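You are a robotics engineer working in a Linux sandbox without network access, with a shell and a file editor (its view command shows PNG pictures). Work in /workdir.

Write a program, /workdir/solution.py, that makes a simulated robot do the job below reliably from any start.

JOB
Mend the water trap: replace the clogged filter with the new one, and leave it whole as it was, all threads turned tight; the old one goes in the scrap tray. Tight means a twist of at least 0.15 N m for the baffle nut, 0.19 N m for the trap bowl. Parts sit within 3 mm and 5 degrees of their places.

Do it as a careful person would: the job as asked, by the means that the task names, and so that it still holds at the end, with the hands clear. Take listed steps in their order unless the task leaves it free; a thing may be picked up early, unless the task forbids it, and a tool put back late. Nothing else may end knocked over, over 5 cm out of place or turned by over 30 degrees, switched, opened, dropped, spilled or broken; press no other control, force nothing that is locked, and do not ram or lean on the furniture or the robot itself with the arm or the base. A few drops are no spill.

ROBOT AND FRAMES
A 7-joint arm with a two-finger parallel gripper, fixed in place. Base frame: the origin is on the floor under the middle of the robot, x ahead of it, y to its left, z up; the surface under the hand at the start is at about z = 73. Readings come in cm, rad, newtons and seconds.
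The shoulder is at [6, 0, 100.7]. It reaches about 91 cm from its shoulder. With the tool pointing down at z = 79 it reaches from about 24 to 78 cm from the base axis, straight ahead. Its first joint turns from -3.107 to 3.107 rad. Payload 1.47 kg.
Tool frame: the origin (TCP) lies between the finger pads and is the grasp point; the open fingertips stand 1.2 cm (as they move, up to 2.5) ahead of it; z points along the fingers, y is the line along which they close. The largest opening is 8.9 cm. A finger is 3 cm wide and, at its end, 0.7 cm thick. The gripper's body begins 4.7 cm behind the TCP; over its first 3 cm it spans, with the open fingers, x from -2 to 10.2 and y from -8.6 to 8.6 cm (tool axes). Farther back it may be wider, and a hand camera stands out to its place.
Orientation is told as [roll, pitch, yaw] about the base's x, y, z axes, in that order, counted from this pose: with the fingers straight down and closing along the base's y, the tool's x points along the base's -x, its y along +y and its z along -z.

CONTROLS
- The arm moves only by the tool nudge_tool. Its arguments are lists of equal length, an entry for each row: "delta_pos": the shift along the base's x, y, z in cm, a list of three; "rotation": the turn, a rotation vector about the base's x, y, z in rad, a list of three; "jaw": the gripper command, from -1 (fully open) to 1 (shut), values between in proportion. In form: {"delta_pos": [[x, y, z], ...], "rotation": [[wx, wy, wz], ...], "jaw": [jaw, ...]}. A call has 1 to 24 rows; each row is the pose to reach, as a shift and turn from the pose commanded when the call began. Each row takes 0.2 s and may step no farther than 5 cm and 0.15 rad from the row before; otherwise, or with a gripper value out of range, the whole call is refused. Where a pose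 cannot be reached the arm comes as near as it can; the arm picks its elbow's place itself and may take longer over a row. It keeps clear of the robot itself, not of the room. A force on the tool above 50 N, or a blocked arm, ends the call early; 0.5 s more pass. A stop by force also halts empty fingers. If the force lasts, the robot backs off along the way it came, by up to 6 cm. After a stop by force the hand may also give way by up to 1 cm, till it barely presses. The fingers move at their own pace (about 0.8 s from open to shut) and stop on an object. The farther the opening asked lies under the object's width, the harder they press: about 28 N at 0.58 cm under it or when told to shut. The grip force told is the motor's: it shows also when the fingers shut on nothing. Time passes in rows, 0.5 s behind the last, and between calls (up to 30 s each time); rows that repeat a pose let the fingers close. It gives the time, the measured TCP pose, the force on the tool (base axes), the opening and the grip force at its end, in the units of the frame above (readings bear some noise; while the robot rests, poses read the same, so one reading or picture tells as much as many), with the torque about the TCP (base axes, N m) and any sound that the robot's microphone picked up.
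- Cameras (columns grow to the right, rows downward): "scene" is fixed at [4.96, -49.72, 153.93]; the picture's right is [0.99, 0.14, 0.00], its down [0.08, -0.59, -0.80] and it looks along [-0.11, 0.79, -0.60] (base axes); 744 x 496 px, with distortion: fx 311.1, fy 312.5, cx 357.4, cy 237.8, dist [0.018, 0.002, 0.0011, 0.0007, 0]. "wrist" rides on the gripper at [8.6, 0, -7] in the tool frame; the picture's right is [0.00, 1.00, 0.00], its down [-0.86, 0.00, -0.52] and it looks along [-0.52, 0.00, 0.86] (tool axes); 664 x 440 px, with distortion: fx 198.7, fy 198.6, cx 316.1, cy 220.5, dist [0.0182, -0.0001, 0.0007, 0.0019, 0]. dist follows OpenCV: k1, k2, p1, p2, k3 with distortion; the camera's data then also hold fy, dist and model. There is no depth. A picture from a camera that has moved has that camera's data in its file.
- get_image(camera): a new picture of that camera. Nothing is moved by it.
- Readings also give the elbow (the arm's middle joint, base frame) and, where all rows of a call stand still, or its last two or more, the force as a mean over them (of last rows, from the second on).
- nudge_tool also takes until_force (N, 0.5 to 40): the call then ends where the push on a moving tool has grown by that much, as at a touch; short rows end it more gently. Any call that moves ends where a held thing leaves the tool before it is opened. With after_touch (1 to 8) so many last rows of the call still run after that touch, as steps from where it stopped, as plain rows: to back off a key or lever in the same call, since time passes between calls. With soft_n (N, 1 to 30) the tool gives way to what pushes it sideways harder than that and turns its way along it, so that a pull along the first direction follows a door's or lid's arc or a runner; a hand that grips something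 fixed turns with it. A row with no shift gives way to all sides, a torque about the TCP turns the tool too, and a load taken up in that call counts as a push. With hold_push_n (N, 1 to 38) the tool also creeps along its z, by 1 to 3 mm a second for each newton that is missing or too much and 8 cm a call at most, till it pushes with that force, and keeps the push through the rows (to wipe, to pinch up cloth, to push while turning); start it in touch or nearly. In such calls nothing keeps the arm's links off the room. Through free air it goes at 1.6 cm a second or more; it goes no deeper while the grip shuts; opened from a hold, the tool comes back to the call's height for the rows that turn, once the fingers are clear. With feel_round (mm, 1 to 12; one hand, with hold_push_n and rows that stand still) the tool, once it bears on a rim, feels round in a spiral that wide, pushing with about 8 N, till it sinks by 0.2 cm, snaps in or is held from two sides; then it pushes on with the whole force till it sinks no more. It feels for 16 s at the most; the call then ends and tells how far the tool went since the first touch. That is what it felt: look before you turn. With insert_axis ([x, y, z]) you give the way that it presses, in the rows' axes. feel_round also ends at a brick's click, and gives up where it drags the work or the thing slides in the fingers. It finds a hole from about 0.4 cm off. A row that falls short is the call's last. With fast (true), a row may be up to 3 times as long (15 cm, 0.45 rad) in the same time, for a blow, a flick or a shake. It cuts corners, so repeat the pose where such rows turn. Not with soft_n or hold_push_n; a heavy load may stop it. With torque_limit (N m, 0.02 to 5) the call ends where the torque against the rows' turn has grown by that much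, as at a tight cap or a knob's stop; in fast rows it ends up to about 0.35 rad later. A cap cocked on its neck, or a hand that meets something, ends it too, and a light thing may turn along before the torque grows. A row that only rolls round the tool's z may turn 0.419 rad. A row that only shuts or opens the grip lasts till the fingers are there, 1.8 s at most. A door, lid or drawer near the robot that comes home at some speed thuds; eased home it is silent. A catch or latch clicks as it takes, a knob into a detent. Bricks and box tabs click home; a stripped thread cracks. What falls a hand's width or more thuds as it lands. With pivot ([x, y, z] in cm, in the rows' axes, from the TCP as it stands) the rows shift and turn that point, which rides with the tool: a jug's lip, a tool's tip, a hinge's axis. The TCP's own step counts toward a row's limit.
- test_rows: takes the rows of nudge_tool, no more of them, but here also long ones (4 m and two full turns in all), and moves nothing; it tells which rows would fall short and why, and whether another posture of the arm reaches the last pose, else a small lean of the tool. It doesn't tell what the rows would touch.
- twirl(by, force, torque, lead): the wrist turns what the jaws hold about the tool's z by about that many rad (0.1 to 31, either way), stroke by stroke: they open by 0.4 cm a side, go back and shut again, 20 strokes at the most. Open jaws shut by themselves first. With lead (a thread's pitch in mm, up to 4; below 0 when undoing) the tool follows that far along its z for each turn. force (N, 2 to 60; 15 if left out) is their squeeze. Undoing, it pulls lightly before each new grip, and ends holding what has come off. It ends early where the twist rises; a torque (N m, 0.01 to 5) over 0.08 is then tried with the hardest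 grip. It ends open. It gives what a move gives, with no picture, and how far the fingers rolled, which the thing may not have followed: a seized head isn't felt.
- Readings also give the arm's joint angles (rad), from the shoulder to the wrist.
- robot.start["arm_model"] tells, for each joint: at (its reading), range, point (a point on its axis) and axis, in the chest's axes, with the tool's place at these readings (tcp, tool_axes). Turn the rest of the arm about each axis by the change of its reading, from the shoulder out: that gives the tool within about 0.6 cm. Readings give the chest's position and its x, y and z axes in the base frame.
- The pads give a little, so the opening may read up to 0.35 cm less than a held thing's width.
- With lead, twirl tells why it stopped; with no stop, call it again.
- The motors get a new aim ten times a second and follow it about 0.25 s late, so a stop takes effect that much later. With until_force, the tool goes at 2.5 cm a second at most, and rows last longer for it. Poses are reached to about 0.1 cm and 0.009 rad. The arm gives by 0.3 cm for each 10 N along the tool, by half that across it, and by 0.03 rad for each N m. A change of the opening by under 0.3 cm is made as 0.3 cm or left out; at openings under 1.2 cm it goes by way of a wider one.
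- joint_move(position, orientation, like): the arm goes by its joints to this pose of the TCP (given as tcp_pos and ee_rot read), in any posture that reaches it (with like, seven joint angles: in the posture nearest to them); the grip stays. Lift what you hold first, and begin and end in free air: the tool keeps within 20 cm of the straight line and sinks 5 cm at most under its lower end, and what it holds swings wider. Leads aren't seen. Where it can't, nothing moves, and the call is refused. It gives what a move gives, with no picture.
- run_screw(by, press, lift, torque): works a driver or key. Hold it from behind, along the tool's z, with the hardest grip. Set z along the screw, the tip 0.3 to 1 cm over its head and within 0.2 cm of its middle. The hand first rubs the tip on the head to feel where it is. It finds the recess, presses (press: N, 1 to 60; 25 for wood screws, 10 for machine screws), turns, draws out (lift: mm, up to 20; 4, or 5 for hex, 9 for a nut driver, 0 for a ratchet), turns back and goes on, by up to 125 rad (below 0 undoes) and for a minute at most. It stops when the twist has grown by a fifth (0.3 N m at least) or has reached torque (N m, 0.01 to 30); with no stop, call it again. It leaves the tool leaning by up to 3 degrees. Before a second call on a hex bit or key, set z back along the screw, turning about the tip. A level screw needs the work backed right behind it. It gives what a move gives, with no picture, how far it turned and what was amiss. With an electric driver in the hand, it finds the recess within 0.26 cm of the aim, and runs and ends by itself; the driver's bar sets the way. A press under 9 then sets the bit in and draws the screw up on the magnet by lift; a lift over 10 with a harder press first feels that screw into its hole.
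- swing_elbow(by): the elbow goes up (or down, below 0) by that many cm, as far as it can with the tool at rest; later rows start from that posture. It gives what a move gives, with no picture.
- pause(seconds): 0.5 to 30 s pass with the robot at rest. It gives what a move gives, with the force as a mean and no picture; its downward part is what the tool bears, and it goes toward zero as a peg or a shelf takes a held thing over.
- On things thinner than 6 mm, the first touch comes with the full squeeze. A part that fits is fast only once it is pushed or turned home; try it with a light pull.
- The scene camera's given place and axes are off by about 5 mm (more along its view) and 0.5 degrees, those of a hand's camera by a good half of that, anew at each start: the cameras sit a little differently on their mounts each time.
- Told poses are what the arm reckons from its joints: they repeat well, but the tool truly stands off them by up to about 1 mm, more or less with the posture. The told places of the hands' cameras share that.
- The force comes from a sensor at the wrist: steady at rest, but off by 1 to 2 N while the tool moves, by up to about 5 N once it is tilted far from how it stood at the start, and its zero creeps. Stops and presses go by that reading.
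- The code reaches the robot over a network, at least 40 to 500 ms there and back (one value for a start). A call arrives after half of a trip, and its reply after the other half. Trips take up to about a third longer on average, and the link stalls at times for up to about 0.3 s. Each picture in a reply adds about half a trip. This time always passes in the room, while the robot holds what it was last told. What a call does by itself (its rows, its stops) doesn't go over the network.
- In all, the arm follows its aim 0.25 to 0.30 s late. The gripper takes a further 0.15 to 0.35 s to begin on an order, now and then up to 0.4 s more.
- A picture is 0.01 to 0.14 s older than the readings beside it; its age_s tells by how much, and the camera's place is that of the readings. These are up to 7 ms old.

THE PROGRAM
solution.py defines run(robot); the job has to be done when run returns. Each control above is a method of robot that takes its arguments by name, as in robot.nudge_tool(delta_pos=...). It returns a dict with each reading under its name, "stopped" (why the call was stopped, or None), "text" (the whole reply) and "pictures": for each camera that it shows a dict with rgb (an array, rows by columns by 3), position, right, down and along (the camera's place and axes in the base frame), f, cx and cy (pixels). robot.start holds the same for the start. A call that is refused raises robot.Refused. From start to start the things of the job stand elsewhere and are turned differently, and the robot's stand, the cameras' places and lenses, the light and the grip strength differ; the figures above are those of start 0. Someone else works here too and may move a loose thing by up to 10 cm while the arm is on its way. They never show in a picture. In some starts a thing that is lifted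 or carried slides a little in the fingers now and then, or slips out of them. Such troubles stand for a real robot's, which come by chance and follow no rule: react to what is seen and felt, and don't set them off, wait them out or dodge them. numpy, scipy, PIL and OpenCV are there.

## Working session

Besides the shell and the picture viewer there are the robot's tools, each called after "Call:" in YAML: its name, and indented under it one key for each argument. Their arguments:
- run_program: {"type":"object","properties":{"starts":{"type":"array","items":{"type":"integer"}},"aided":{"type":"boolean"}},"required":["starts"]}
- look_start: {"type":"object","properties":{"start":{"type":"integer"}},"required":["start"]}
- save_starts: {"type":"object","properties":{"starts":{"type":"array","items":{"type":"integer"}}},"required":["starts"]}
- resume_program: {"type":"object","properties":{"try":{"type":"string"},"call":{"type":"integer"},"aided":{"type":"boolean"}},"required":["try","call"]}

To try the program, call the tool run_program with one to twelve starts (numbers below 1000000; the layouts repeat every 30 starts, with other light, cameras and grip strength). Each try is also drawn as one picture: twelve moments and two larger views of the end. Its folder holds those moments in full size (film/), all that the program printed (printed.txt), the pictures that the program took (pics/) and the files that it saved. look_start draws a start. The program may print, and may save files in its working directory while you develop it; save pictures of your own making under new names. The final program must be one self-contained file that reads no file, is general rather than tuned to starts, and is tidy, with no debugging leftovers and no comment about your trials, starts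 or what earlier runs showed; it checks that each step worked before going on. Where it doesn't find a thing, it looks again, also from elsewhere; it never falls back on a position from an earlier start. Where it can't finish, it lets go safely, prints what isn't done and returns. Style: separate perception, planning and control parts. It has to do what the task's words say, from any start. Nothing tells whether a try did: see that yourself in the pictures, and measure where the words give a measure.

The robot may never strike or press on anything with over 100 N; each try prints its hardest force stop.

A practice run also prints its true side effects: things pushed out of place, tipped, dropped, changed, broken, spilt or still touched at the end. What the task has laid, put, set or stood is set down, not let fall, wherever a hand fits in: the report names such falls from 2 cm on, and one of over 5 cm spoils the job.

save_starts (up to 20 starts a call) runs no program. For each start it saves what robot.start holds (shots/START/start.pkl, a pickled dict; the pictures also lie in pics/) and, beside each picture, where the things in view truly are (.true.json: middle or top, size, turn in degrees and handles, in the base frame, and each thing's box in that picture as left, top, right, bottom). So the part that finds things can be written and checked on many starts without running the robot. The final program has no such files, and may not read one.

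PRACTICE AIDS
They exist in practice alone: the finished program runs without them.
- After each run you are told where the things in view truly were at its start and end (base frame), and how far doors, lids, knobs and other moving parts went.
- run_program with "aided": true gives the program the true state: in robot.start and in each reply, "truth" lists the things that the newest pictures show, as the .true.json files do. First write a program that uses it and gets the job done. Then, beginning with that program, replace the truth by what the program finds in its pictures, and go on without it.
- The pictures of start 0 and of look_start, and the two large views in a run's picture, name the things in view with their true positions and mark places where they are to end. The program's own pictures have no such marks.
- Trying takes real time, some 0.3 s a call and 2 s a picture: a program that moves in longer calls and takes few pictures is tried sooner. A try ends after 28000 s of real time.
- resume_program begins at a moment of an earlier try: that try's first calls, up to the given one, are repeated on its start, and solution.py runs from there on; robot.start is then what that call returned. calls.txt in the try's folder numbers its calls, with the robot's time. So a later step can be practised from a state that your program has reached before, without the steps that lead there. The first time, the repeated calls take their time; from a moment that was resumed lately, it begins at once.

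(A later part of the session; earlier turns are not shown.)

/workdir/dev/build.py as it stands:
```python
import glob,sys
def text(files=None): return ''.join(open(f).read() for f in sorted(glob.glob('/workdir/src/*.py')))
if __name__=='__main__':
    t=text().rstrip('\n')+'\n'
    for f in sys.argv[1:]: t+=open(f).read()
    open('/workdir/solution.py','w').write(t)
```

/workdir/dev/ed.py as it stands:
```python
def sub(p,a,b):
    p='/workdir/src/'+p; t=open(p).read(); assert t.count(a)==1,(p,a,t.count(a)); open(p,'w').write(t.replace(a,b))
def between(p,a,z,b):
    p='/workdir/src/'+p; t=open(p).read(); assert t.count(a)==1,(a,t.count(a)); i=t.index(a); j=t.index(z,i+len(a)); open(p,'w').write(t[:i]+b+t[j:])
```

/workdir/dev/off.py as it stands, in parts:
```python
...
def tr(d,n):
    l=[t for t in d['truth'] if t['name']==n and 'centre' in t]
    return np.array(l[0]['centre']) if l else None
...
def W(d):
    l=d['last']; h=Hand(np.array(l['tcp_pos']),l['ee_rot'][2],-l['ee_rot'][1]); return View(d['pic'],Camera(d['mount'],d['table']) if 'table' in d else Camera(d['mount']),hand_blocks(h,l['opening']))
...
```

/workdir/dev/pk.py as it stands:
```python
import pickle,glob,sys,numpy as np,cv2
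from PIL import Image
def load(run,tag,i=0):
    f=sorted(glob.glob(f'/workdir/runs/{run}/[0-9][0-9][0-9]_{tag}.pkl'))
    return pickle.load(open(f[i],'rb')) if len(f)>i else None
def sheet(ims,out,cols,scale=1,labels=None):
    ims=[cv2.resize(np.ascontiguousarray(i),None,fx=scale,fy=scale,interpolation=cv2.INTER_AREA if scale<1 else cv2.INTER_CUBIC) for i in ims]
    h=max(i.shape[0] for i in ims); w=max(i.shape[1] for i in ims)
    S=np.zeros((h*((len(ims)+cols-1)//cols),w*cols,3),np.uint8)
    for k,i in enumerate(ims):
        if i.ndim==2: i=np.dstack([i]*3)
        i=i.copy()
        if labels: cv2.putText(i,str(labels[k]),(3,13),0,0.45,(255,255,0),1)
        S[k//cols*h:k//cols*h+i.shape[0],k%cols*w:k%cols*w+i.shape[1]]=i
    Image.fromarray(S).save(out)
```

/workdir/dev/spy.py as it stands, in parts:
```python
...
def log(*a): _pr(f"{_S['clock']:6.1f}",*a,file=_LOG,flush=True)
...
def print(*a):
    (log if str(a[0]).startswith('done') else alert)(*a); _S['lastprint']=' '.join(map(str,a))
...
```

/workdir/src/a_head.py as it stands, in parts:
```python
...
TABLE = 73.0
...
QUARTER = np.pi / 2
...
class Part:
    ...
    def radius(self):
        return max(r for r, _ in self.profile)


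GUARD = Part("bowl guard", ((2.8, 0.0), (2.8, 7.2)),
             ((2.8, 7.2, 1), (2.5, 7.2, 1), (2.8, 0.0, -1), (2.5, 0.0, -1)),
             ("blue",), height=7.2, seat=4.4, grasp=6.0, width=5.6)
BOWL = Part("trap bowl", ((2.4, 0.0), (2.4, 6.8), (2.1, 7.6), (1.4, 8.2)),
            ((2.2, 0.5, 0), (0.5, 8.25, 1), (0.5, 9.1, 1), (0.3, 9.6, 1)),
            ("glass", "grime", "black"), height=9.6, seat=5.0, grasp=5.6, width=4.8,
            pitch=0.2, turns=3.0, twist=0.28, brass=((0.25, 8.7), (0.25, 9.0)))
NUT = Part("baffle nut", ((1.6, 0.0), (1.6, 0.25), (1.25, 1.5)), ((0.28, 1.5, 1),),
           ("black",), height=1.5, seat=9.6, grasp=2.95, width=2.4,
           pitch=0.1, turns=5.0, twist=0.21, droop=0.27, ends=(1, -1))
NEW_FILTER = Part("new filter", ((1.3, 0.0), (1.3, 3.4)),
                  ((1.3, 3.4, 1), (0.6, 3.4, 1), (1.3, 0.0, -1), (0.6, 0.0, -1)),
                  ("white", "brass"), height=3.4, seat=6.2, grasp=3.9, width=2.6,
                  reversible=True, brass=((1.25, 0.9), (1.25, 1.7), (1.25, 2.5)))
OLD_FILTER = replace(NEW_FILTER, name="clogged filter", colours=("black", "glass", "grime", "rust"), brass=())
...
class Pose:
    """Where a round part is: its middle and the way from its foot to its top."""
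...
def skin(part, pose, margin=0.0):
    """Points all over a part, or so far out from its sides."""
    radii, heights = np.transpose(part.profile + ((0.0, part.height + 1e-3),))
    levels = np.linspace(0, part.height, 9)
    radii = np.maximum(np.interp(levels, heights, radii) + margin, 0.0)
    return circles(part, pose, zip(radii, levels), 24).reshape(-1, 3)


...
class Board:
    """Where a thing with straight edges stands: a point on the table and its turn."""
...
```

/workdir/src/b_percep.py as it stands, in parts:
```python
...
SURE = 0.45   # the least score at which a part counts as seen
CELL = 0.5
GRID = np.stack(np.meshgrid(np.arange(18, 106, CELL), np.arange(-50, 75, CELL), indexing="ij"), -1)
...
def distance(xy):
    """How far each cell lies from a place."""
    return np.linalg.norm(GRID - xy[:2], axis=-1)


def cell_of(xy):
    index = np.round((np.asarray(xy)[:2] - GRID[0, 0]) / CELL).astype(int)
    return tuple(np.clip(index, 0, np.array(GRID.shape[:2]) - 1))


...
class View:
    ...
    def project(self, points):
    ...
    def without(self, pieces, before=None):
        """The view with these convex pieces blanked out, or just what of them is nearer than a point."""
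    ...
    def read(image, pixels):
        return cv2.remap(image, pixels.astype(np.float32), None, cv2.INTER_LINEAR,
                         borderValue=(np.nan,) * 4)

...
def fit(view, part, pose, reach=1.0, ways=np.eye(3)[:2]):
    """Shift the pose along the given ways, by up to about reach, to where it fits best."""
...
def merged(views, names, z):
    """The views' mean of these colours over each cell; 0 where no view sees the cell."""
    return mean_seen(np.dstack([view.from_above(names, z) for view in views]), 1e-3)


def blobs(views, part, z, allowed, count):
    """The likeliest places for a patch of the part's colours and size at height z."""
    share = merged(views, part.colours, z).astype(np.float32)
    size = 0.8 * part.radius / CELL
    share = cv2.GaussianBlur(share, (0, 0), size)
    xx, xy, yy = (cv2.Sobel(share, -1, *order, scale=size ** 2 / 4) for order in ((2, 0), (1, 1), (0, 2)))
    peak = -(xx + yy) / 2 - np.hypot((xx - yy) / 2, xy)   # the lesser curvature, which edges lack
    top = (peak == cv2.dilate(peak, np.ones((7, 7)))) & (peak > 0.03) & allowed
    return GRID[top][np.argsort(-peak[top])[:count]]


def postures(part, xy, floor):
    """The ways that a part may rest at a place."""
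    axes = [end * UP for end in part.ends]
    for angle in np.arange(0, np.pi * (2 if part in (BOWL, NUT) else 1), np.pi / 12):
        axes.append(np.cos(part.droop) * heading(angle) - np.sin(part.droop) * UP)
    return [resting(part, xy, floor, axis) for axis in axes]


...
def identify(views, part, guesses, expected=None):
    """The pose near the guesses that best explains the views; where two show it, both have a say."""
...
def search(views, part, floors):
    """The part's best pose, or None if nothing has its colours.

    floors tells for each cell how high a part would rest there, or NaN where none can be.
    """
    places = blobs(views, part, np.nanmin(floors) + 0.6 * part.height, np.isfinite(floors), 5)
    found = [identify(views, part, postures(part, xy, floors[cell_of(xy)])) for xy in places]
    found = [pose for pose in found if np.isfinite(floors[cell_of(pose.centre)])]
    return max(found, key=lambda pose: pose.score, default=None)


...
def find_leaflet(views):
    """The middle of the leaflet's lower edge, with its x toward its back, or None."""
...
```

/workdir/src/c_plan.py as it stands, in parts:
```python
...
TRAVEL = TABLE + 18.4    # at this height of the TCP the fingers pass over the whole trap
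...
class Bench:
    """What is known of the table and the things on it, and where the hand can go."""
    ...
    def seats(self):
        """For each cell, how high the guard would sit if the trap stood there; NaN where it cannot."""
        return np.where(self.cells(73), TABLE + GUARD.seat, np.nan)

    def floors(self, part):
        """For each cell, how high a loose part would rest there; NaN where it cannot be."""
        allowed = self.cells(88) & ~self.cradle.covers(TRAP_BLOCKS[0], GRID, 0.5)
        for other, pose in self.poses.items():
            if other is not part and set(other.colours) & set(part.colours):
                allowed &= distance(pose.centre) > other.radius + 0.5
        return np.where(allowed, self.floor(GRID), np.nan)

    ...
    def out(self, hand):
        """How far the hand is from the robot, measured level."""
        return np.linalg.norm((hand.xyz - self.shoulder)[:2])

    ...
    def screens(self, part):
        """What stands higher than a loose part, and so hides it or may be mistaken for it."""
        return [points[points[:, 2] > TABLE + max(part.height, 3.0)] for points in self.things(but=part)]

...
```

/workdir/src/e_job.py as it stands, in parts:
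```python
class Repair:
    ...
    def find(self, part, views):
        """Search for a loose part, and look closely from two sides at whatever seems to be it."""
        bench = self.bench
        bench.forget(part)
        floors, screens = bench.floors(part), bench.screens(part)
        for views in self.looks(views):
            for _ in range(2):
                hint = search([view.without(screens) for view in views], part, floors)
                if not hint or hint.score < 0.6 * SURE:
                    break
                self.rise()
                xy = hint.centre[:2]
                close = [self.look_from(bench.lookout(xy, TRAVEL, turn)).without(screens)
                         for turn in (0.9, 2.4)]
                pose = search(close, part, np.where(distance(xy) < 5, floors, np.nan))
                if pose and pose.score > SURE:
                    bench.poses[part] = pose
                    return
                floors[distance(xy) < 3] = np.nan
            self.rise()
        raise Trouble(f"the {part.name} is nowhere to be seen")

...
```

```bash
cd /workdir; awk '$1>545 && $1<583' runs/040_start53/log.txt | cut -c1-200 | head -50; awk '$1>770 && $1<830' runs/040_start87/log.txt | grep "= \|##" | cut -c1-200 | head -20;  grep "= sight .*77.8\|= find .*77.8" runs/040_start87/log.txt
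```

```text
 549.0      267 nudge 6 {'until_force': 12} [59.95, 17.06, 86.29] [0.002, -0.635] F [-0.4, -0.1, -0.2] M 0.02 o 4.17 q7 -2.053  
 549.0 >>>>> sight.newfilter call 267
 549.0 >>>>>> keep_track call 268
 549.0    = keep_track True
 549.0    = sight True [60.01 17.06 74.7 ] [0. 0. 1.] 1.28 err [ 0.11 -0.04  0.  ]
 553.0      269 nudge 3 {'until_force': 12} [60.05, 17.08, 80.15] [0.002, -0.635] F [-0.8, -0.1, 0.0] M 0.03 o 4.17 q7 -2.014  
 553.0 ## MOVED bowl guard [60.5, 10.8, 76.6] -> [59.6, 3.3, 76.6] tilt 0 tcp [60.05, 17.08, 80.15] ['approach']
 553.0 >>>>> sight.newfilter call 269
 553.0 >>>>>> keep_track call 270
 553.0    = keep_track True
 553.0    = sight True [60.04 17.11 74.7 ] [0. 0. 1.] 0.95 err [0.14 0.01 0.  ]
 556.0      271 nudge 7 {'until_force': 6} [60.02, 17.08, 76.91] [0.002, -0.635] F [-0.4, -0.4, -0.4] M 0.03 o 4.17 q7 -1.995  
 556.0    = approach True
 557.6      272 nudge 2  [60.03, 17.13, 76.93] [-0.005, -0.635] F [-0.55, -0.31, -0.07] M 0.02 o 2.59 q7 -1.988  
 557.6 >> lower_onto_trap.newfilter call 272
 559.6      273 nudge 5  [60.04, 17.1, 88.17] [-0.005, -0.635] F [-0.6, -0.3, -1.0] M 0.02 o 2.59 q7 -2.051  
 559.6   in hand new filter [-0.04 -0.02 -2.27] 0
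 562.0      274 nudge 7  [69.11, 20.03, 88.76] [0.002, -1.262] F [-0.4, -0.4, -0.7] M 0.02 o 2.59 q7 -1.468  
 563.2      275 nudge 2  [69.11, 20.04, 88.86] [0.001, -1.271] F [-0.6, -0.3, -0.8] M 0.03 o 2.59 q7 -1.459  
 566.4      276 nudge 22 {'until_force': 4} [69.09, 20.02, 85.99] [0.0, -1.271] F [-1.1, -0.6, -1.0] M 0.02 o 2.59 q7 -1.454 in row 12: the force on the tool changed by as much  
 575.5      277 nudge 4 {'hold_push_n': 8, 'feel_round': 4, 'insert_axis': [0, 0, -1]} [68.96, 19.86, 83.12] [0.005, -1.26] F [-2.74, -1.51, 5.22] M 0.02 o 2.59 q7 -1.457 in row 4: it sank and bears a
 575.5 ## ['lower_onto_trap.newfilter'] stopped in row 4: it sank and bears again, or is held from two sides; the commanded pose is now the measured one ['the tool went since the first touch: [-0.13, 
 576.8      278 nudge 3 {'until_force': 4} [68.94, 19.9, 83.11] [0.003, -1.258] F [-0.4, 0.0, 0.1] M 0.01 o 2.59 q7 -1.457 in row 3: the force on the tool changed by as much a 
 578.4      279 nudge 2  [68.94, 19.9, 83.11] [0.003, -1.258] F [-0.42, -0.19, -0.19] M 0.01 o 4.23 q7 -1.457  
 580.1      280 nudge 4  [68.89, 19.91, 91.38] [0.005, -1.258] F [-0.6, -0.3, -0.1] M 0.02 o 4.23 q7 -1.477  
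 580.1 >> sight_on_trap.newfilter call 280
 581.4      281 nudge 2  [69.19, 19.96, 91.38] [0.0, -1.264] F [-0.8, -0.4, -0.1] M 0.02 o 4.23 q7 -1.471  
 581.4 >>> keep_track call 282
 581.4 ## has_left bowl guard [67.6   4.47 76.6 ] true [59.6, 3.3, 76.6] ['refit.newfilter', 'sight_on_trap.newfilter', 'keep_track']
 581.4 >>>> find.bowlguard call 282
 774.9 ## has_left trap bowl [58.92 32.23 77.8 ] true [55.0, 24.0, 77.8] ['approach', 'sight.newfilter', 'keep_track']
 785.1    = find None [55.   24.01 77.8 ] [0. 0. 1.] 0.92 err [0.   0.01 0.  ]
 785.1    = keep_track False
 785.1    = sight False [54.47 18.12 74.7 ] [0. 0. 1.] 1.44 err [-0.03  0.02  0.  ]
 785.1    = approach False
 792.1    = keep_track True
 792.1    = sight True [54.46 18.14 74.7 ] [0. 0. 1.] 1.41 err [-0.04  0.04  0.  ]
 806.4    = find None [54.44 18.11 74.7 ] [0. 0. 1.] 1.25 err [-0.06  0.01  0.  ]
 806.4    = keep_track True
 806.4    = sight True [54.44 18.11 74.7 ] [0. 0. 1.] 1.25 err [-0.06  0.01  0.  ]
 817.0    = approach True
 281.1    = sight True [58.92 32.23 77.8 ] [0. 0. 1.] 0.92 err [0.02 0.03 0.  ]
 732.3    = sight True [58.9  32.27 77.8 ] [0. 0. 1.] 0.91 err [0.   0.07 0.  ]
 735.1    = sight True [58.9  32.24 77.8 ] [0. 0. 1.] 0.89 err [0.   0.04 0.  ]
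 757.4    = sight True [55.02 24.   77.8 ] [0. 0. 1.] 0.95 err [ 0.02 -0.    0.  ]
 785.1    = find None [55.   24.01 77.8 ] [0. 0. 1.] 0.92 err [0.   0.01 0.  ]
1073.6    = sight True [55.  24.  77.8] [0. 0. 1.] 0.96 err [0. 0. 0.]
1076.5    = sight True [54.99 24.01 77.8 ] [0. 0. 1.] 0.89 err [-0.01  0.01  0.  ]
```

```bash
cd /workdir; cat > /tmp/v2.py <<'EOF'
exec(open('/workdir/dev/off.py').read())
fs=sorted(glob.glob('/workdir/runs/040_start131/0*.pkl'))[26:37]
b=Bench(np.array([6,0,100.7])); b.cradle=Board(np.array([64.03,19.96]),0.0); b.tray=Board(np.array([46.2,20.0]),QUARTER)
b.poses={BOWL:Pose(np.array([55.95,35.97,77.8])),NUT:Pose(np.array([43.06,4.97,73.75])),OLD_FILTER:Pose(np.array([46.5,20,75.1])),NEW_FILTER:Pose(np.array([55,21.6,74.7]))}
fl=b.floors(GUARD); sc=b.screens(GUARD); ims=[]
for f in fs:
    d=pickle.load(open(f,'rb')); v=W(d); m=v.without(sc); c=np.array([48.9,3.4,76.6])
    print(f[-45:],d['last']['tcp_pos'],d['last']['ee_rot'],tr(d,'bowl guard'),'blobs',blobs([m],GUARD,77.3,np.isfinite(fl),5).tolist(),search([m],GUARD,fl),round(fit(m,GUARD,Pose(c),0.5).score,2))
    ims.append(cv2.resize(d['pic']['rgb'],None,fx=.52,fy=.52,interpolation=cv2.INTER_AREA))
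ims.append(ims[0]*0)
cv2.imwrite('/tmp/v1.png',np.vstack([np.hstack(ims[i:i+4]) for i in (0,4,8)])[...,::-1])
EOF
python3 /tmp/v2.py; grep "= trap" runs/040_start131/log.txt | cut -c1-400
```

```text
040_start131/027_approach-sight.newfilter.pkl [55.04, 21.39, 86.33] [-0.002, 0.0, -0.539] [48.9  3.4 76.6] blobs [[49.0, -3.0], [48.5, 7.5], [56.5, 37.0]] Pose(centre=array([48.86, -1.54, 75.8 ]), axis=array([-0.98, -0.18, -0.  ]), score=np.float64(0.27640145881319167), spin=np.float64(-0.3417993877991489)) 1.21
40_start131/028_keep_track-find.bowlguard.pkl [48.84, -1.53, 91.36] [0.0, -0.002, -0.937] [48.9  3.4 76.6] blobs [[51.0, 1.0], [88.0, 4.5], [81.5, 4.5], [73.0, -24.5], [47.0, 5.0]] Pose(centre=array([48.9 ,  3.31, 76.6 ]), axis=array([0., 0., 1.]), score=np.float64(1.043786255873264), spin=np.float64(0.298766051769995)) 1.04
40_start131/029_keep_track-find.bowlguard.pkl [48.85, -1.51, 91.43] [0.0, 0.002, -2.437] [48.9  3.4 76.6] blobs [[45.5, 3.5], [73.0, -22.0]] Pose(centre=array([47.64,  2.12, 75.8 ]), axis=array([-0.24,  0.97,  0.  ]), score=np.float64(0.279280590266435), spin=np.float64(0.23999999999999097)) 0.82
40_start131/030_keep_track-find.bowlguard.pkl [44.02, 19.98, 101.98] [-0.002, -0.003, 0.082] [48.9  3.4 76.6] blobs [[48.0, 4.5], [79.0, -10.0], [81.0, -30.0], [74.0, -22.5], [85.0, -14.5]] Pose(centre=array([49.07,  3.27, 76.6 ]), axis=array([0., 0., 1.]), score=np.float64(1.0839582137607127), spin=np.float64(0.28602275669510463)) 1.08
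40_start131/031_keep_track-find.bowlguard.pkl [49.11, 3.17, 91.42] [-0.002, 0.005, -0.824] [48.9  3.4 76.6] blobs [[50.0, 0.5], [74.0, -23.0], [47.5, 5.0], [81.5, 4.0], [85.0, 3.5]] Pose(centre=array([86.92,  1.31, 75.8 ]), axis=array([0.08, 1.  , 0.  ]), score=np.float64(1.1854925895609407), spin=np.float64(0.0)) 1.08
40_start131/032_keep_track-find.bowlguard.pkl [49.09, 3.33, 91.42] [-0.002, -0.004, -2.327] [48.9  3.4 76.6] blobs [[47.0, 1.0], [76.5, -9.0], [73.5, -22.5], [50.0, 5.0]] Pose(centre=array([48.88,  3.32, 76.6 ]), axis=array([0., 0., 1.]), score=np.float64(0.9587310985835916), spin=np.float64(0.3453541292142419)) 0.96
40_start131/033_keep_track-find.bowlguard.pkl [58.0, 20.0, 101.95] [0.005, -0.002, -2.525] [48.9  3.4 76.6] blobs [[79.0, 2.0], [83.5, -6.0], [51.5, 6.5], [76.5, -11.0], [79.5, -14.0]] Pose(centre=array([ 79.96, -13.55,  75.8 ]), axis=array([ 0.63, -0.78, -0.  ]), score=np.float64(0.17404633374048264), spin=np.float64(-0.3635987755983329)) 0.47
40_start131/034_keep_track-find.bowlguard.pkl [46.04, 43.97, 102.05] [0.0, 0.0, 0.426] [48.9  3.4 76.6] blobs [[48.0, 7.5], [84.5, -1.0]] Pose(centre=array([47.48,  5.05, 75.8 ]), axis=array([0.93, 0.37, 0.  ]), score=np.float64(0.30177632005961996), spin=np.float64(-0.1417993877991494)) 0.54
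40_start131/035_keep_track-find.bowlguard.pkl [42.0, -4.13, 102.01] [0.002, 0.004, -0.51] [48.9  3.4 76.6] blobs [[47.0, 3.0], [82.5, 5.0], [52.5, 4.0], [81.5, -27.0], [74.0, -23.0]] Pose(centre=array([48.97,  3.16, 76.6 ]), axis=array([0., 0., 1.]), score=np.float64(0.8340911577566098), spin=np.float64(0.30112278844240736)) 0.84
40_start131/036_keep_track-find.bowlguard.pkl [62.34, 34.95, 101.91] [-0.004, -0.009, -1.648] [48.9  3.4 76.6] blobs [] None 0.0
40_start131/037_keep_track-find.bowlguard.pkl [30.04, 19.99, 102.04] [0.002, 0.002, 0.299] [48.9  3.4 76.6] blobs [[80.0, -10.0], [47.0, 4.5], [83.5, -30.0], [53.0, 1.0], [92.5, -15.0]] Pose(centre=array([49.32,  3.24, 76.6 ]), axis=array([0., 0., 1.]), score=np.float64(1.1458256179924609), spin=np.float64(0.3958047304268189)) 1.15
  33.0    = trap [64.03 19.96] mount [ 0.31  0.02 -0.23  0.01 -0.   -0.  ] Board(xy=array([46.5, 20. ]), yaw=np.float64(1.6), score=np.float64(0.8770598970508041)) Board(xy=array([ 73. , -10.5]), yaw=np.float64(-0.11999999999999944), score=np.float64(1.7676192817731606)) {'new filter': ([55.0, 21.6, 74.7], -73.0), 'baffle nut': ([64.0, 20.0, 83.3], -90.0), 'trap bowl': ([64.0, 20.0, 82.8], -90.0),
```

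View /tmp/v1.png

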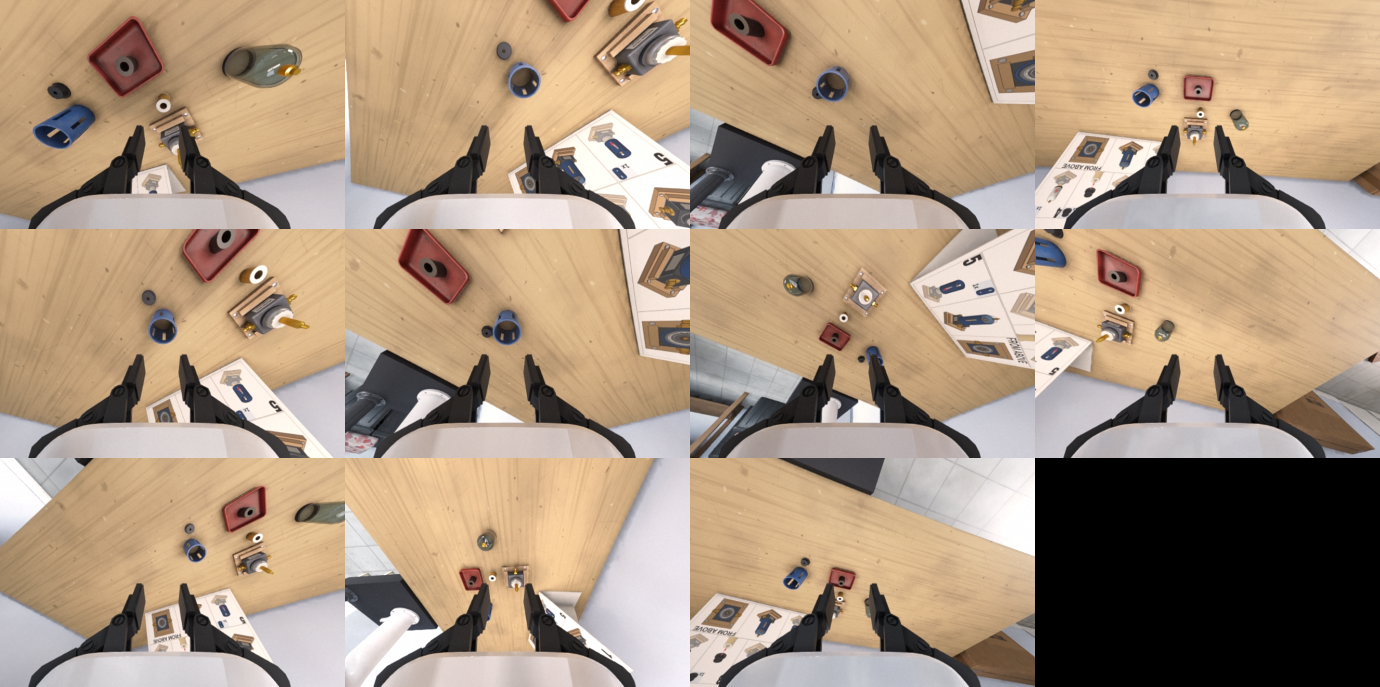

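```bash
cd /workdir; cat > dev/e17.py <<'EOF'
exec(open('/workdir/dev/off.py').read())
import sys
P={p.name:p for p in (GUARD,BOWL,NUT,NEW_FILTER,OLD_FILTER)}
def cases(k,n,stride):
    runs=sorted(glob.glob('/workdir/runs/03[3-79]_start*')+glob.glob('/workdir/runs/040_start*'))[k::n]; i=0
    for run in runs:
        import re
        m=re.search(r"= trap \[\s*([-\d.]+)\s+([-\d.]+)\s*\].*?Board\(xy=array\(\[\s*([-\d.]+)\s*,\s*([-\d.]+)\s*\]\), yaw=np.float64\(([-\d.e]+)\).*?Board\(xy=array\(\[\s*([-\d.]+)\s*,\s*([-\d.]+)\s*\]\), yaw=np.float64\(([-\d.e]+)\)",open(run+'/log.txt').read()) if glob.glob(run+'/log.txt') else None
        if not m: continue
        g=list(map(float,m.groups())); T={}
        for f in sorted(glob.glob(run+'/*.pkl')):
            d=pickle.load(open(f,'rb')); now={t['name']:t for t in d['truth'] or [] if 'centre' in t}; T.update(now)
            if d['hold'] or d['last']['tcp_pos'][2]<85 or 'survey' in f or 'measure' in f: continue
            i+=1
            if 'find.' not in f and 'recover' not in f and i%stride: continue
            b=Bench(np.array([6,0,100.7])); b.cradle=Board(np.array(g[:2]),0.0); b.tray=Board(np.array(g[2:4]),g[4]); b.leaflet=Board(np.array(g[5:7]),g[7])
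            for nm,q in P.items():
                if nm in T:
                    b.poses[q]=Pose(np.array(T[nm]['centre']))
                    if np.linalg.norm(b.poses[q].centre[:2]-g[:2])<1: b.fitted.add(q)
            v=None
            for nm,p in P.items():
                if nm not in now or p in b.fitted: continue
                c=np.array(now[nm]['centre'])
                if c[2]>TABLE+p.height/2+0.8 or c[2]<TABLE: continue
                v=v or W(d); m_=v.without(b.screens(p))
                if np.linalg.norm(c-v.origin)>45 or np.isfinite(m_.read(m_.colours['wood'],m_.project(skin(p,Pose(c))[None]))).mean()<0.9: continue
                fl=b.floors(p)
                if np.isfinite(fl[cell_of(c)]): yield f,p,c,now[nm]['tilt'],m_,fl
def peaks(share,size,allowed,count):
    size=size/CELL
    share=cv2.GaussianBlur(share.astype(np.float32),(0,0),size)
    xx,xy,yy=(cv2.Sobel(share,-1,*o,scale=size**2/4) for o in((2,0),(1,1),(0,2)))
    peak=-(xx+yy)/2-np.hypot((xx-yy)/2,xy)
    top=(peak==cv2.dilate(peak,np.ones((7,7))))&(peak>0.03)&allowed
    return GRID[top][np.argsort(-peak[top])[:count]]
if __name__=='__main__':
    rows=[]
    for f,p,c,tilt,v,fl in cases(int(sys.argv[1]),2,4):
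        al=np.isfinite(fl); M=lambda h: merged([v],p.colours,TABLE+h)
        a=M(0.6*p.height); mid=M(0.5*p.height); low=M(p.radius); three=(M(0.15*p.height)+mid+M(0.85*p.height))/3
        var=dict(A=peaks(a,.8*p.radius,al,5),B=peaks(a,max(.8*p.radius,.45*p.height),al,5),B2=peaks(mid,max(.8*p.radius,.55*p.height),al,5),C=peaks(three,.8*p.radius,al,5),C2=peaks(three,1.2*p.radius,al,5),L=peaks(low,1.2*p.radius,al,5))
        rows.append((f,p.name,45<tilt<135,{k:np.linalg.norm(x-c[:2],axis=1) for k,x in var.items()}))
    pickle.dump(rows,open(f'/tmp/blob{sys.argv[1]}.pkl','wb'))
EOF
(timeout 570 python3 dev/e17.py 0 & timeout 570 python3 dev/e17.py 1; wait); python3 -c "
import pickle,numpy as np
R=pickle.load(open('/tmp/blob0.pkl','rb'))+pickle.load(open('/tmp/blob1.pkl','rb'))
for key in sorted({r[1:3] for r in R}):
    rs=[r[3] for r in R if r[1:3]==key]
    print(key,len(rs),'  '.join(f\"{k} {np.mean([r[k].min(initial=99)<1.5 for r in rs]):.2f}/{np.mean([r[k].min(initial=99)<2.5 for r in rs]):.2f}\" for k in rs[0]))
"
```

```text
('baffle nut', False) 211 A 1.00/1.00  B 1.00/1.00  B2 1.00/1.00  C 1.00/1.00  C2 1.00/1.00  L 1.00/1.00
('baffle nut', True) 10 A 1.00/1.00  B 1.00/1.00  B2 1.00/1.00  C 1.00/1.00  C2 1.00/1.00  L 1.00/1.00
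('bowl guard', False) 291 A 0.13/0.78  B 0.59/0.93  B2 0.53/0.94  C 0.66/0.99  C2 0.84/1.00  L 0.46/0.75
('bowl guard', True) 4 A 0.50/1.00  B 1.00/1.00  B2 1.00/1.00  C 0.50/1.00  C2 1.00/1.00  L 1.00/1.00
('clogged filter', False) 290 A 0.95/1.00  B 0.97/1.00  B2 0.96/1.00  C 0.98/1.00  C2 1.00/1.00  L 0.92/0.98
('clogged filter', True) 15 A 1.00/1.00  B 1.00/1.00  B2 1.00/1.00  C 1.00/1.00  C2 1.00/1.00  L 1.00/1.00
('new filter', False) 265 A 0.95/1.00  B 0.99/1.00  B2 1.00/1.00  C 1.00/1.00  C2 1.00/1.00  L 1.00/1.00
('trap bowl', False) 194 A 0.71/0.83  B 0.91/0.97  B2 0.98/0.98  C 0.84/0.99  C2 0.89/1.00  L 0.56/0.85
('trap bowl', True) 67 A 0.18/0.49  B 0.16/0.45  B2 0.21/0.46  C 0.03/0.49  C2 0.09/0.31  L 0.04/0.28
```

```bash
cd /workdir; cat > dev/e18.py <<'EOF'
__name__='x'; exec(open('/workdir/dev/e17.py').read())
import time
rows=[]; n=0; t0=time.time()
for f,p,c,tilt,v,fl in cases(int(sys.argv[1]),2,4):
    lying=45<tilt<135
    if p not in (GUARD,BOWL): continue
    n+=1
    if not lying and n%4: continue
    al=np.isfinite(fl); M=lambda h: merged([v],p.colours,TABLE+h)
    a=M(0.6*p.height); low=M(p.radius); three=(M(0.15*p.height)+M(0.5*p.height)+M(0.85*p.height))/3
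    var=dict(A=peaks(a,.8*p.radius,al,5),C2=peaks(three,1.2*p.radius,al,3),L8=peaks(low,.8*p.radius,al,3),L16=peaks(low,1.6*p.radius,al,3))
    res={}
    for k,xs in var.items():
        res[k]=[]
        for xy in xs:
            if np.linalg.norm(xy-c[:2])>7: res[k].append((99,0,False)); continue
            q=identify([v],p,postures(p,xy,fl[cell_of(xy)]))
            res[k].append((np.linalg.norm(q.centre-c),q.score,(q.quarters==1)==lying))
    rows.append((f,p.name,lying,res))
    pickle.dump(rows,open(f'/tmp/srch{sys.argv[1]}.pkl','wb'))
print('done',time.time()-t0)
EOF
(timeout 570 python3 dev/e18.py 0 & timeout 570 python3 dev/e18.py 1; wait); cat > /tmp/r18.py <<'EOF'
import pickle,numpy as np
R=pickle.load(open('/tmp/srch0.pkl','rb'))+pickle.load(open('/tmp/srch1.pkl','rb'))
def ok(l):
    if not l: return False
    e,s,q=max(l,key=lambda x:x[1]); return e<0.9 and q
for key in sorted({r[1:3] for r in R}):
    rs=[r[3] for r in R if r[1:3]==key]
    V={k:(lambda r,k=k:r[k]) for k in rs[0]}
    V['A3+C2']=lambda r:r['A'][:3]+r['C2']; V['L8+C2']=lambda r:r['L8']+r['C2']; V['L16+C2']=lambda r:r['L16']+r['C2']; V['all']=lambda r:sum(r.values(),[])
    print(key,len(rs),'  '.join(f"{k} {np.mean([ok(g(r)) for r in rs]):.2f}" for k,g in V.items()))
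EOF
python3 /tmp/r18.py
```

```text
done 148.30675864219666
done 148.43968105316162
('bowl guard', False) 70 A 0.93  C2 1.00  L8 0.97  L16 0.93  A3+C2 1.00  L8+C2 1.00  L16+C2 1.00  all 1.00
('bowl guard', True) 4 A 1.00  C2 1.00  L8 1.00  L16 1.00  A3+C2 1.00  L8+C2 1.00  L16+C2 1.00  all 1.00
('trap bowl', False) 50 A 0.94  C2 0.98  L8 0.90  L16 0.78  A3+C2 0.96  L8+C2 0.94  L16+C2 0.96  all 0.92
('trap bowl', True) 67 A 0.51  C2 0.48  L8 0.42  L16 0.46  A3+C2 0.52  L8+C2 0.52  L16+C2 0.51  all 0.52
```

```bash
cd /workdir; cat >> /tmp/r18.py <<'EOF'
import collections
by=collections.defaultdict(list)
for f,n,l,r in R:
    if n=='trap bowl' and l: 
        e,s,q=max(r['A']+r['C2'] or [(99,0,False)],key=lambda x:x[1]); by[f.split('/')[-2]].append(f"{f.split('/')[-1][:3]}:{e:.1f}/{s:.2f}{'' if q else 'U'}")
for k,v in by.items(): print(k,' '.join(v))
for f,n,l,r in R:
    if n=='trap bowl' and not l and not ok(r['A']+r['C2']): print(f[14:],{k:[(round(e,1),round(s,2),q) for e,s,q in x if e<90] for k,x in r.items()})
EOF
python3 /tmp/r18.py | tail -n +5 | sed 's/np.float64//g; s/np.//g' | cut -c1-420
```

```text
037_start197 014:9.2/0.11U 016:2.0/0.38 017:1.1/0.62 018:6.6/0.05 019:99.0/0.00U 020:2.5/0.23 022:4.7/0.45 024:8.5/0.09U 026:1.4/0.84 027:99.0/0.00U 028:99.0/0.00U 029:99.0/0.00U 030:1.6/0.36 032:1.1/0.63 033:99.0/0.00U 034:4.7/0.47 036:8.9/0.11U 038:1.4/0.86 039:99.0/0.00U 040:99.0/0.00U 041:99.0/0.00U 042:1.6/0.35 044:4.7/0.46 046:8.8/0.11U 048:1.4/0.85 049:99.0/0.00U 050:99.0/0.00U 051:99.0/0.00U 052:3.1/0.15 054:
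037_start205 015:0.1/1.20 016:0.1/1.20 017:0.1/1.16 024:0.1/1.16 025:0.1/1.20 026:0.1/1.20 028:0.1/0.98 034:0.1/1.06 035:0.1/0.87 036:0.2/1.03 037:0.1/0.91 051:0.7/0.74
037_start75 042:0.2/0.63 043:0.2/1.10 044:0.4/1.06
037_start180 015:0.1/1.28 016:0.1/1.23 017:0.0/1.17 040:0.1/1.09
037_start193 015:0.3/0.77 016:0.2/1.06 017:0.2/1.03 024:0.1/0.89 028:0.7/0.93 041:0.4/1.00
037_start199 016:0.2/0.65 017:0.1/0.95 018:0.1/0.90 027:0.2/0.64 028:0.3/0.88 029:0.2/1.02 030:0.2/1.04 031:0.2/1.06 033:0.3/0.91 034:0.1/1.03
037_start75/021_recover.cloggedfilter.pkl {'A': [((3.7), (0.68), False)], 'C2': [((3.7), (0.68), False)], 'L8': [((3.7), (0.68), False)], 'L16': [((3.7), (0.68), False)]}
033_start97/045_recover.newfilter-find.newfilter.pkl {'A': [((1.0), (0.83), True), ((5.3), (0.15), False)], 'C2': [((0.7), (0.65), True)], 'L8': [], 'L16': [((7.8), (0.16), False)]}
037_start199/047_sight.cloggedfilter-find.cloggedfilter.pkl {'A': [((2.4), (0.42), False), ((3.6), (1.09), False)], 'C2': [((0.2), (1.06), True)], 'L8': [((0.2), (1.06), True), ((3.6), (1.09), False)], 'L16': [((3.6), (1.09), False)]}
```

```bash
cd /workdir; cat > /tmp/ed3.py <<'EOF'
import sys; sys.path.insert(0,'/workdir/dev')
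from ed import *
sub('b_percep.py','''def blobs(views, part, z, allowed, count):
    """The likeliest places for a patch of the part's colours and size at height z."""
    share = merged(views, part.colours, z).astype(np.float32)
    size = 0.8 * part.radius / CELL
    share = cv2.GaussianBlur(share, (0, 0), size)
''','''def blobs(views, part, floors, levels, width):
    """Places for a patch of the part's colours, the likeliest first.

    levels are shares of the part's height, and width is a share of its radius.
    """
    layers = [merged(views, part.colours, np.nanmin(floors) + level * part.height) for level in levels]
    size = width * part.radius / CELL
    share = cv2.GaussianBlur(np.mean(layers, 0).astype(np.float32), (0, 0), size)
''')
sub('b_percep.py','''(peak > 0.03) & allowed
    return GRID[top][np.argsort(-peak[top])[:count]]''','''(peak > 0.03) & np.isfinite(floors)
    return list(GRID[top][np.argsort(-peak[top])])''')
sub('b_percep.py','''    places = blobs(views, part, np.nanmin(floors) + 0.6 * part.height, np.isfinite(floors), 5)
''','''    standing = blobs(views, part, floors, (0.15, 0.5, 0.85), 1.2)[:3]
    others = blobs(views, part, floors, (0.6,), 0.8)[:5]
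    places = standing + [xy for xy in others if all(np.linalg.norm(xy - other) > 0.8 for other in standing)]
''')
sub('e_job.py','np.where(distance(xy) < 5, floors, np.nan)','np.where(distance(xy) < 7, floors, np.nan)')
EOF
python3 /tmp/ed3.py; cat > dev/e19.py <<'EOF'
exec(open('/workdir/dev/off.py').read())
import sys,re,time
P={p.name:p for p in (GUARD,BOWL,NUT,NEW_FILTER,OLD_FILTER)}; N={p.name.replace(' ',''):p for p in P.values()}
runs=sorted(glob.glob('/workdir/runs/03[3-79]_start*')+glob.glob('/workdir/runs/040_start*'))[int(sys.argv[1])::2]
for run in runs:
    if not glob.glob(run+'/log.txt'): continue
    m=re.search(r"= trap \[\s*([-\d.]+)\s+([-\d.]+)\s*\].*?Board\(xy=array\(\[\s*([-\d.]+)\s*,\s*([-\d.]+)\s*\]\), yaw=np.float64\(([-\d.e]+)\).*?Board\(xy=array\(\[\s*([-\d.]+)\s*,\s*([-\d.]+)\s*\]\), yaw=np.float64\(([-\d.e]+)\)",open(run+'/log.txt').read())
    if not m: print('skip',run); continue
    g=list(map(float,m.groups())); fs=sorted(glob.glob(run+'/*.pkl')); D=[pickle.load(open(f,'rb')) for f in fs]
    b=Bench(np.array([6,0,100.7])); vs=[W(d) for d in D[:2]]; b.leaflet=find_leaflet(vs); t=time.process_time()
    q=search(vs,GUARD,b.seats()); out=[f"survey {np.linalg.norm(q.centre[:2]-g[:2]):.1f}/{q.score:.2f} {time.process_time()-t:.1f}s"]
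    b.cradle=Board(np.array(g[:2]),0.0); b.tray=Board(np.array(g[2:4]),g[4]); b.leaflet=Board(np.array(g[5:7]),g[7]); T={}; bad=0; n=0
    for i,(f,d) in enumerate(zip(fs,D)):
        T.update({t['name']:t for t in d['truth'] or [] if 'centre' in t})
        if not i or '-find.' not in f or '-find.' not in fs[i-1] or abs(d['last']['tcp_pos'][2]-TRAVEL)>1 or np.linalg.norm(np.subtract(d['last']['tcp_pos'],D[i-1]['last']['tcp_pos']))>2: continue
        p=N[f.split('.')[-2]]
        if p.name not in T: continue
        c=np.array(T[p.name]['centre'])
        if np.linalg.norm(c[:2]-d['last']['tcp_pos'][:2])>6: continue
        b.poses={P[k]:Pose(np.array(t['centre'])) for k,t in T.items() if k in P and k!=p.name}
        vs=[W(x).without(b.screens(p)) for x in D[i-1:i+1]]; fl=np.where(distance(np.array(d['last']['tcp_pos']))<7,b.floors(p),np.nan)
        q=search(vs,p,fl); n+=1
        if not q or q.score<SURE or np.linalg.norm(q.centre-c)>0.6: out.append(f"BAD {f.split('/')[-1][:3]} {p.name} tilt {T[p.name]['tilt']} z {c[2]} {q and (q.centre-c)} {q and round(q.score,2)}")
    print(run[14:],n,*out,flush=True)
EOF
(timeout 570 python3 dev/e19.py 0 > /tmp/o0 & timeout 570 python3 dev/e19.py 1 > /tmp/o1; wait); cat /tmp/o0 /tmp/o1 | awk '{n+=$2; split($4,a,"/"); if (a[1]>1.0||a[2]<0.6||/BAD/||/skip/) print} END {print NR, "runs", n, "pairs"}' | cut -c1-330; head -3 /tmp/o0
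```

```text
033_start73 2 survey 1.1/0.88 0.9s
skip /workdir/runs/036_start72
037_start197 4 survey 0.3/0.97 0.6s BAD 018 trap bowl tilt 117 z 76.3 None None BAD 033 trap bowl tilt 117 z 76.3 None None BAD 055 trap bowl tilt 117 z 76.3 None None
61 runs 110 pairs
033_start108 2 survey 0.2/0.82 0.9s
033_start61 1 survey 0.3/0.98 0.6s
033_start64 2 survey 0.5/0.93 0.6s
```

```bash
cd /workdir; python3 dev/build.py; awk 'length>110' solution.py; python3 -c "import ast;ast.parse(open('solution.py').read())"; python3 -c "import solution"; wc -l solution.py; md5sum solution.py; cp solution.py dev/final_v2.py; grep -n "truth\|open(\|pickle" solution.py; ls runs | sed 's/.*start//' | sort -n | uniq | tail -15 | tr '\n' ' '
```

```text
1659 solution.py
fd77c59df75270bf21b4cb58b87a8aff  solution.py
193 197 199 205 208 300 301 302 303 304 305 306 307 308 309 
```

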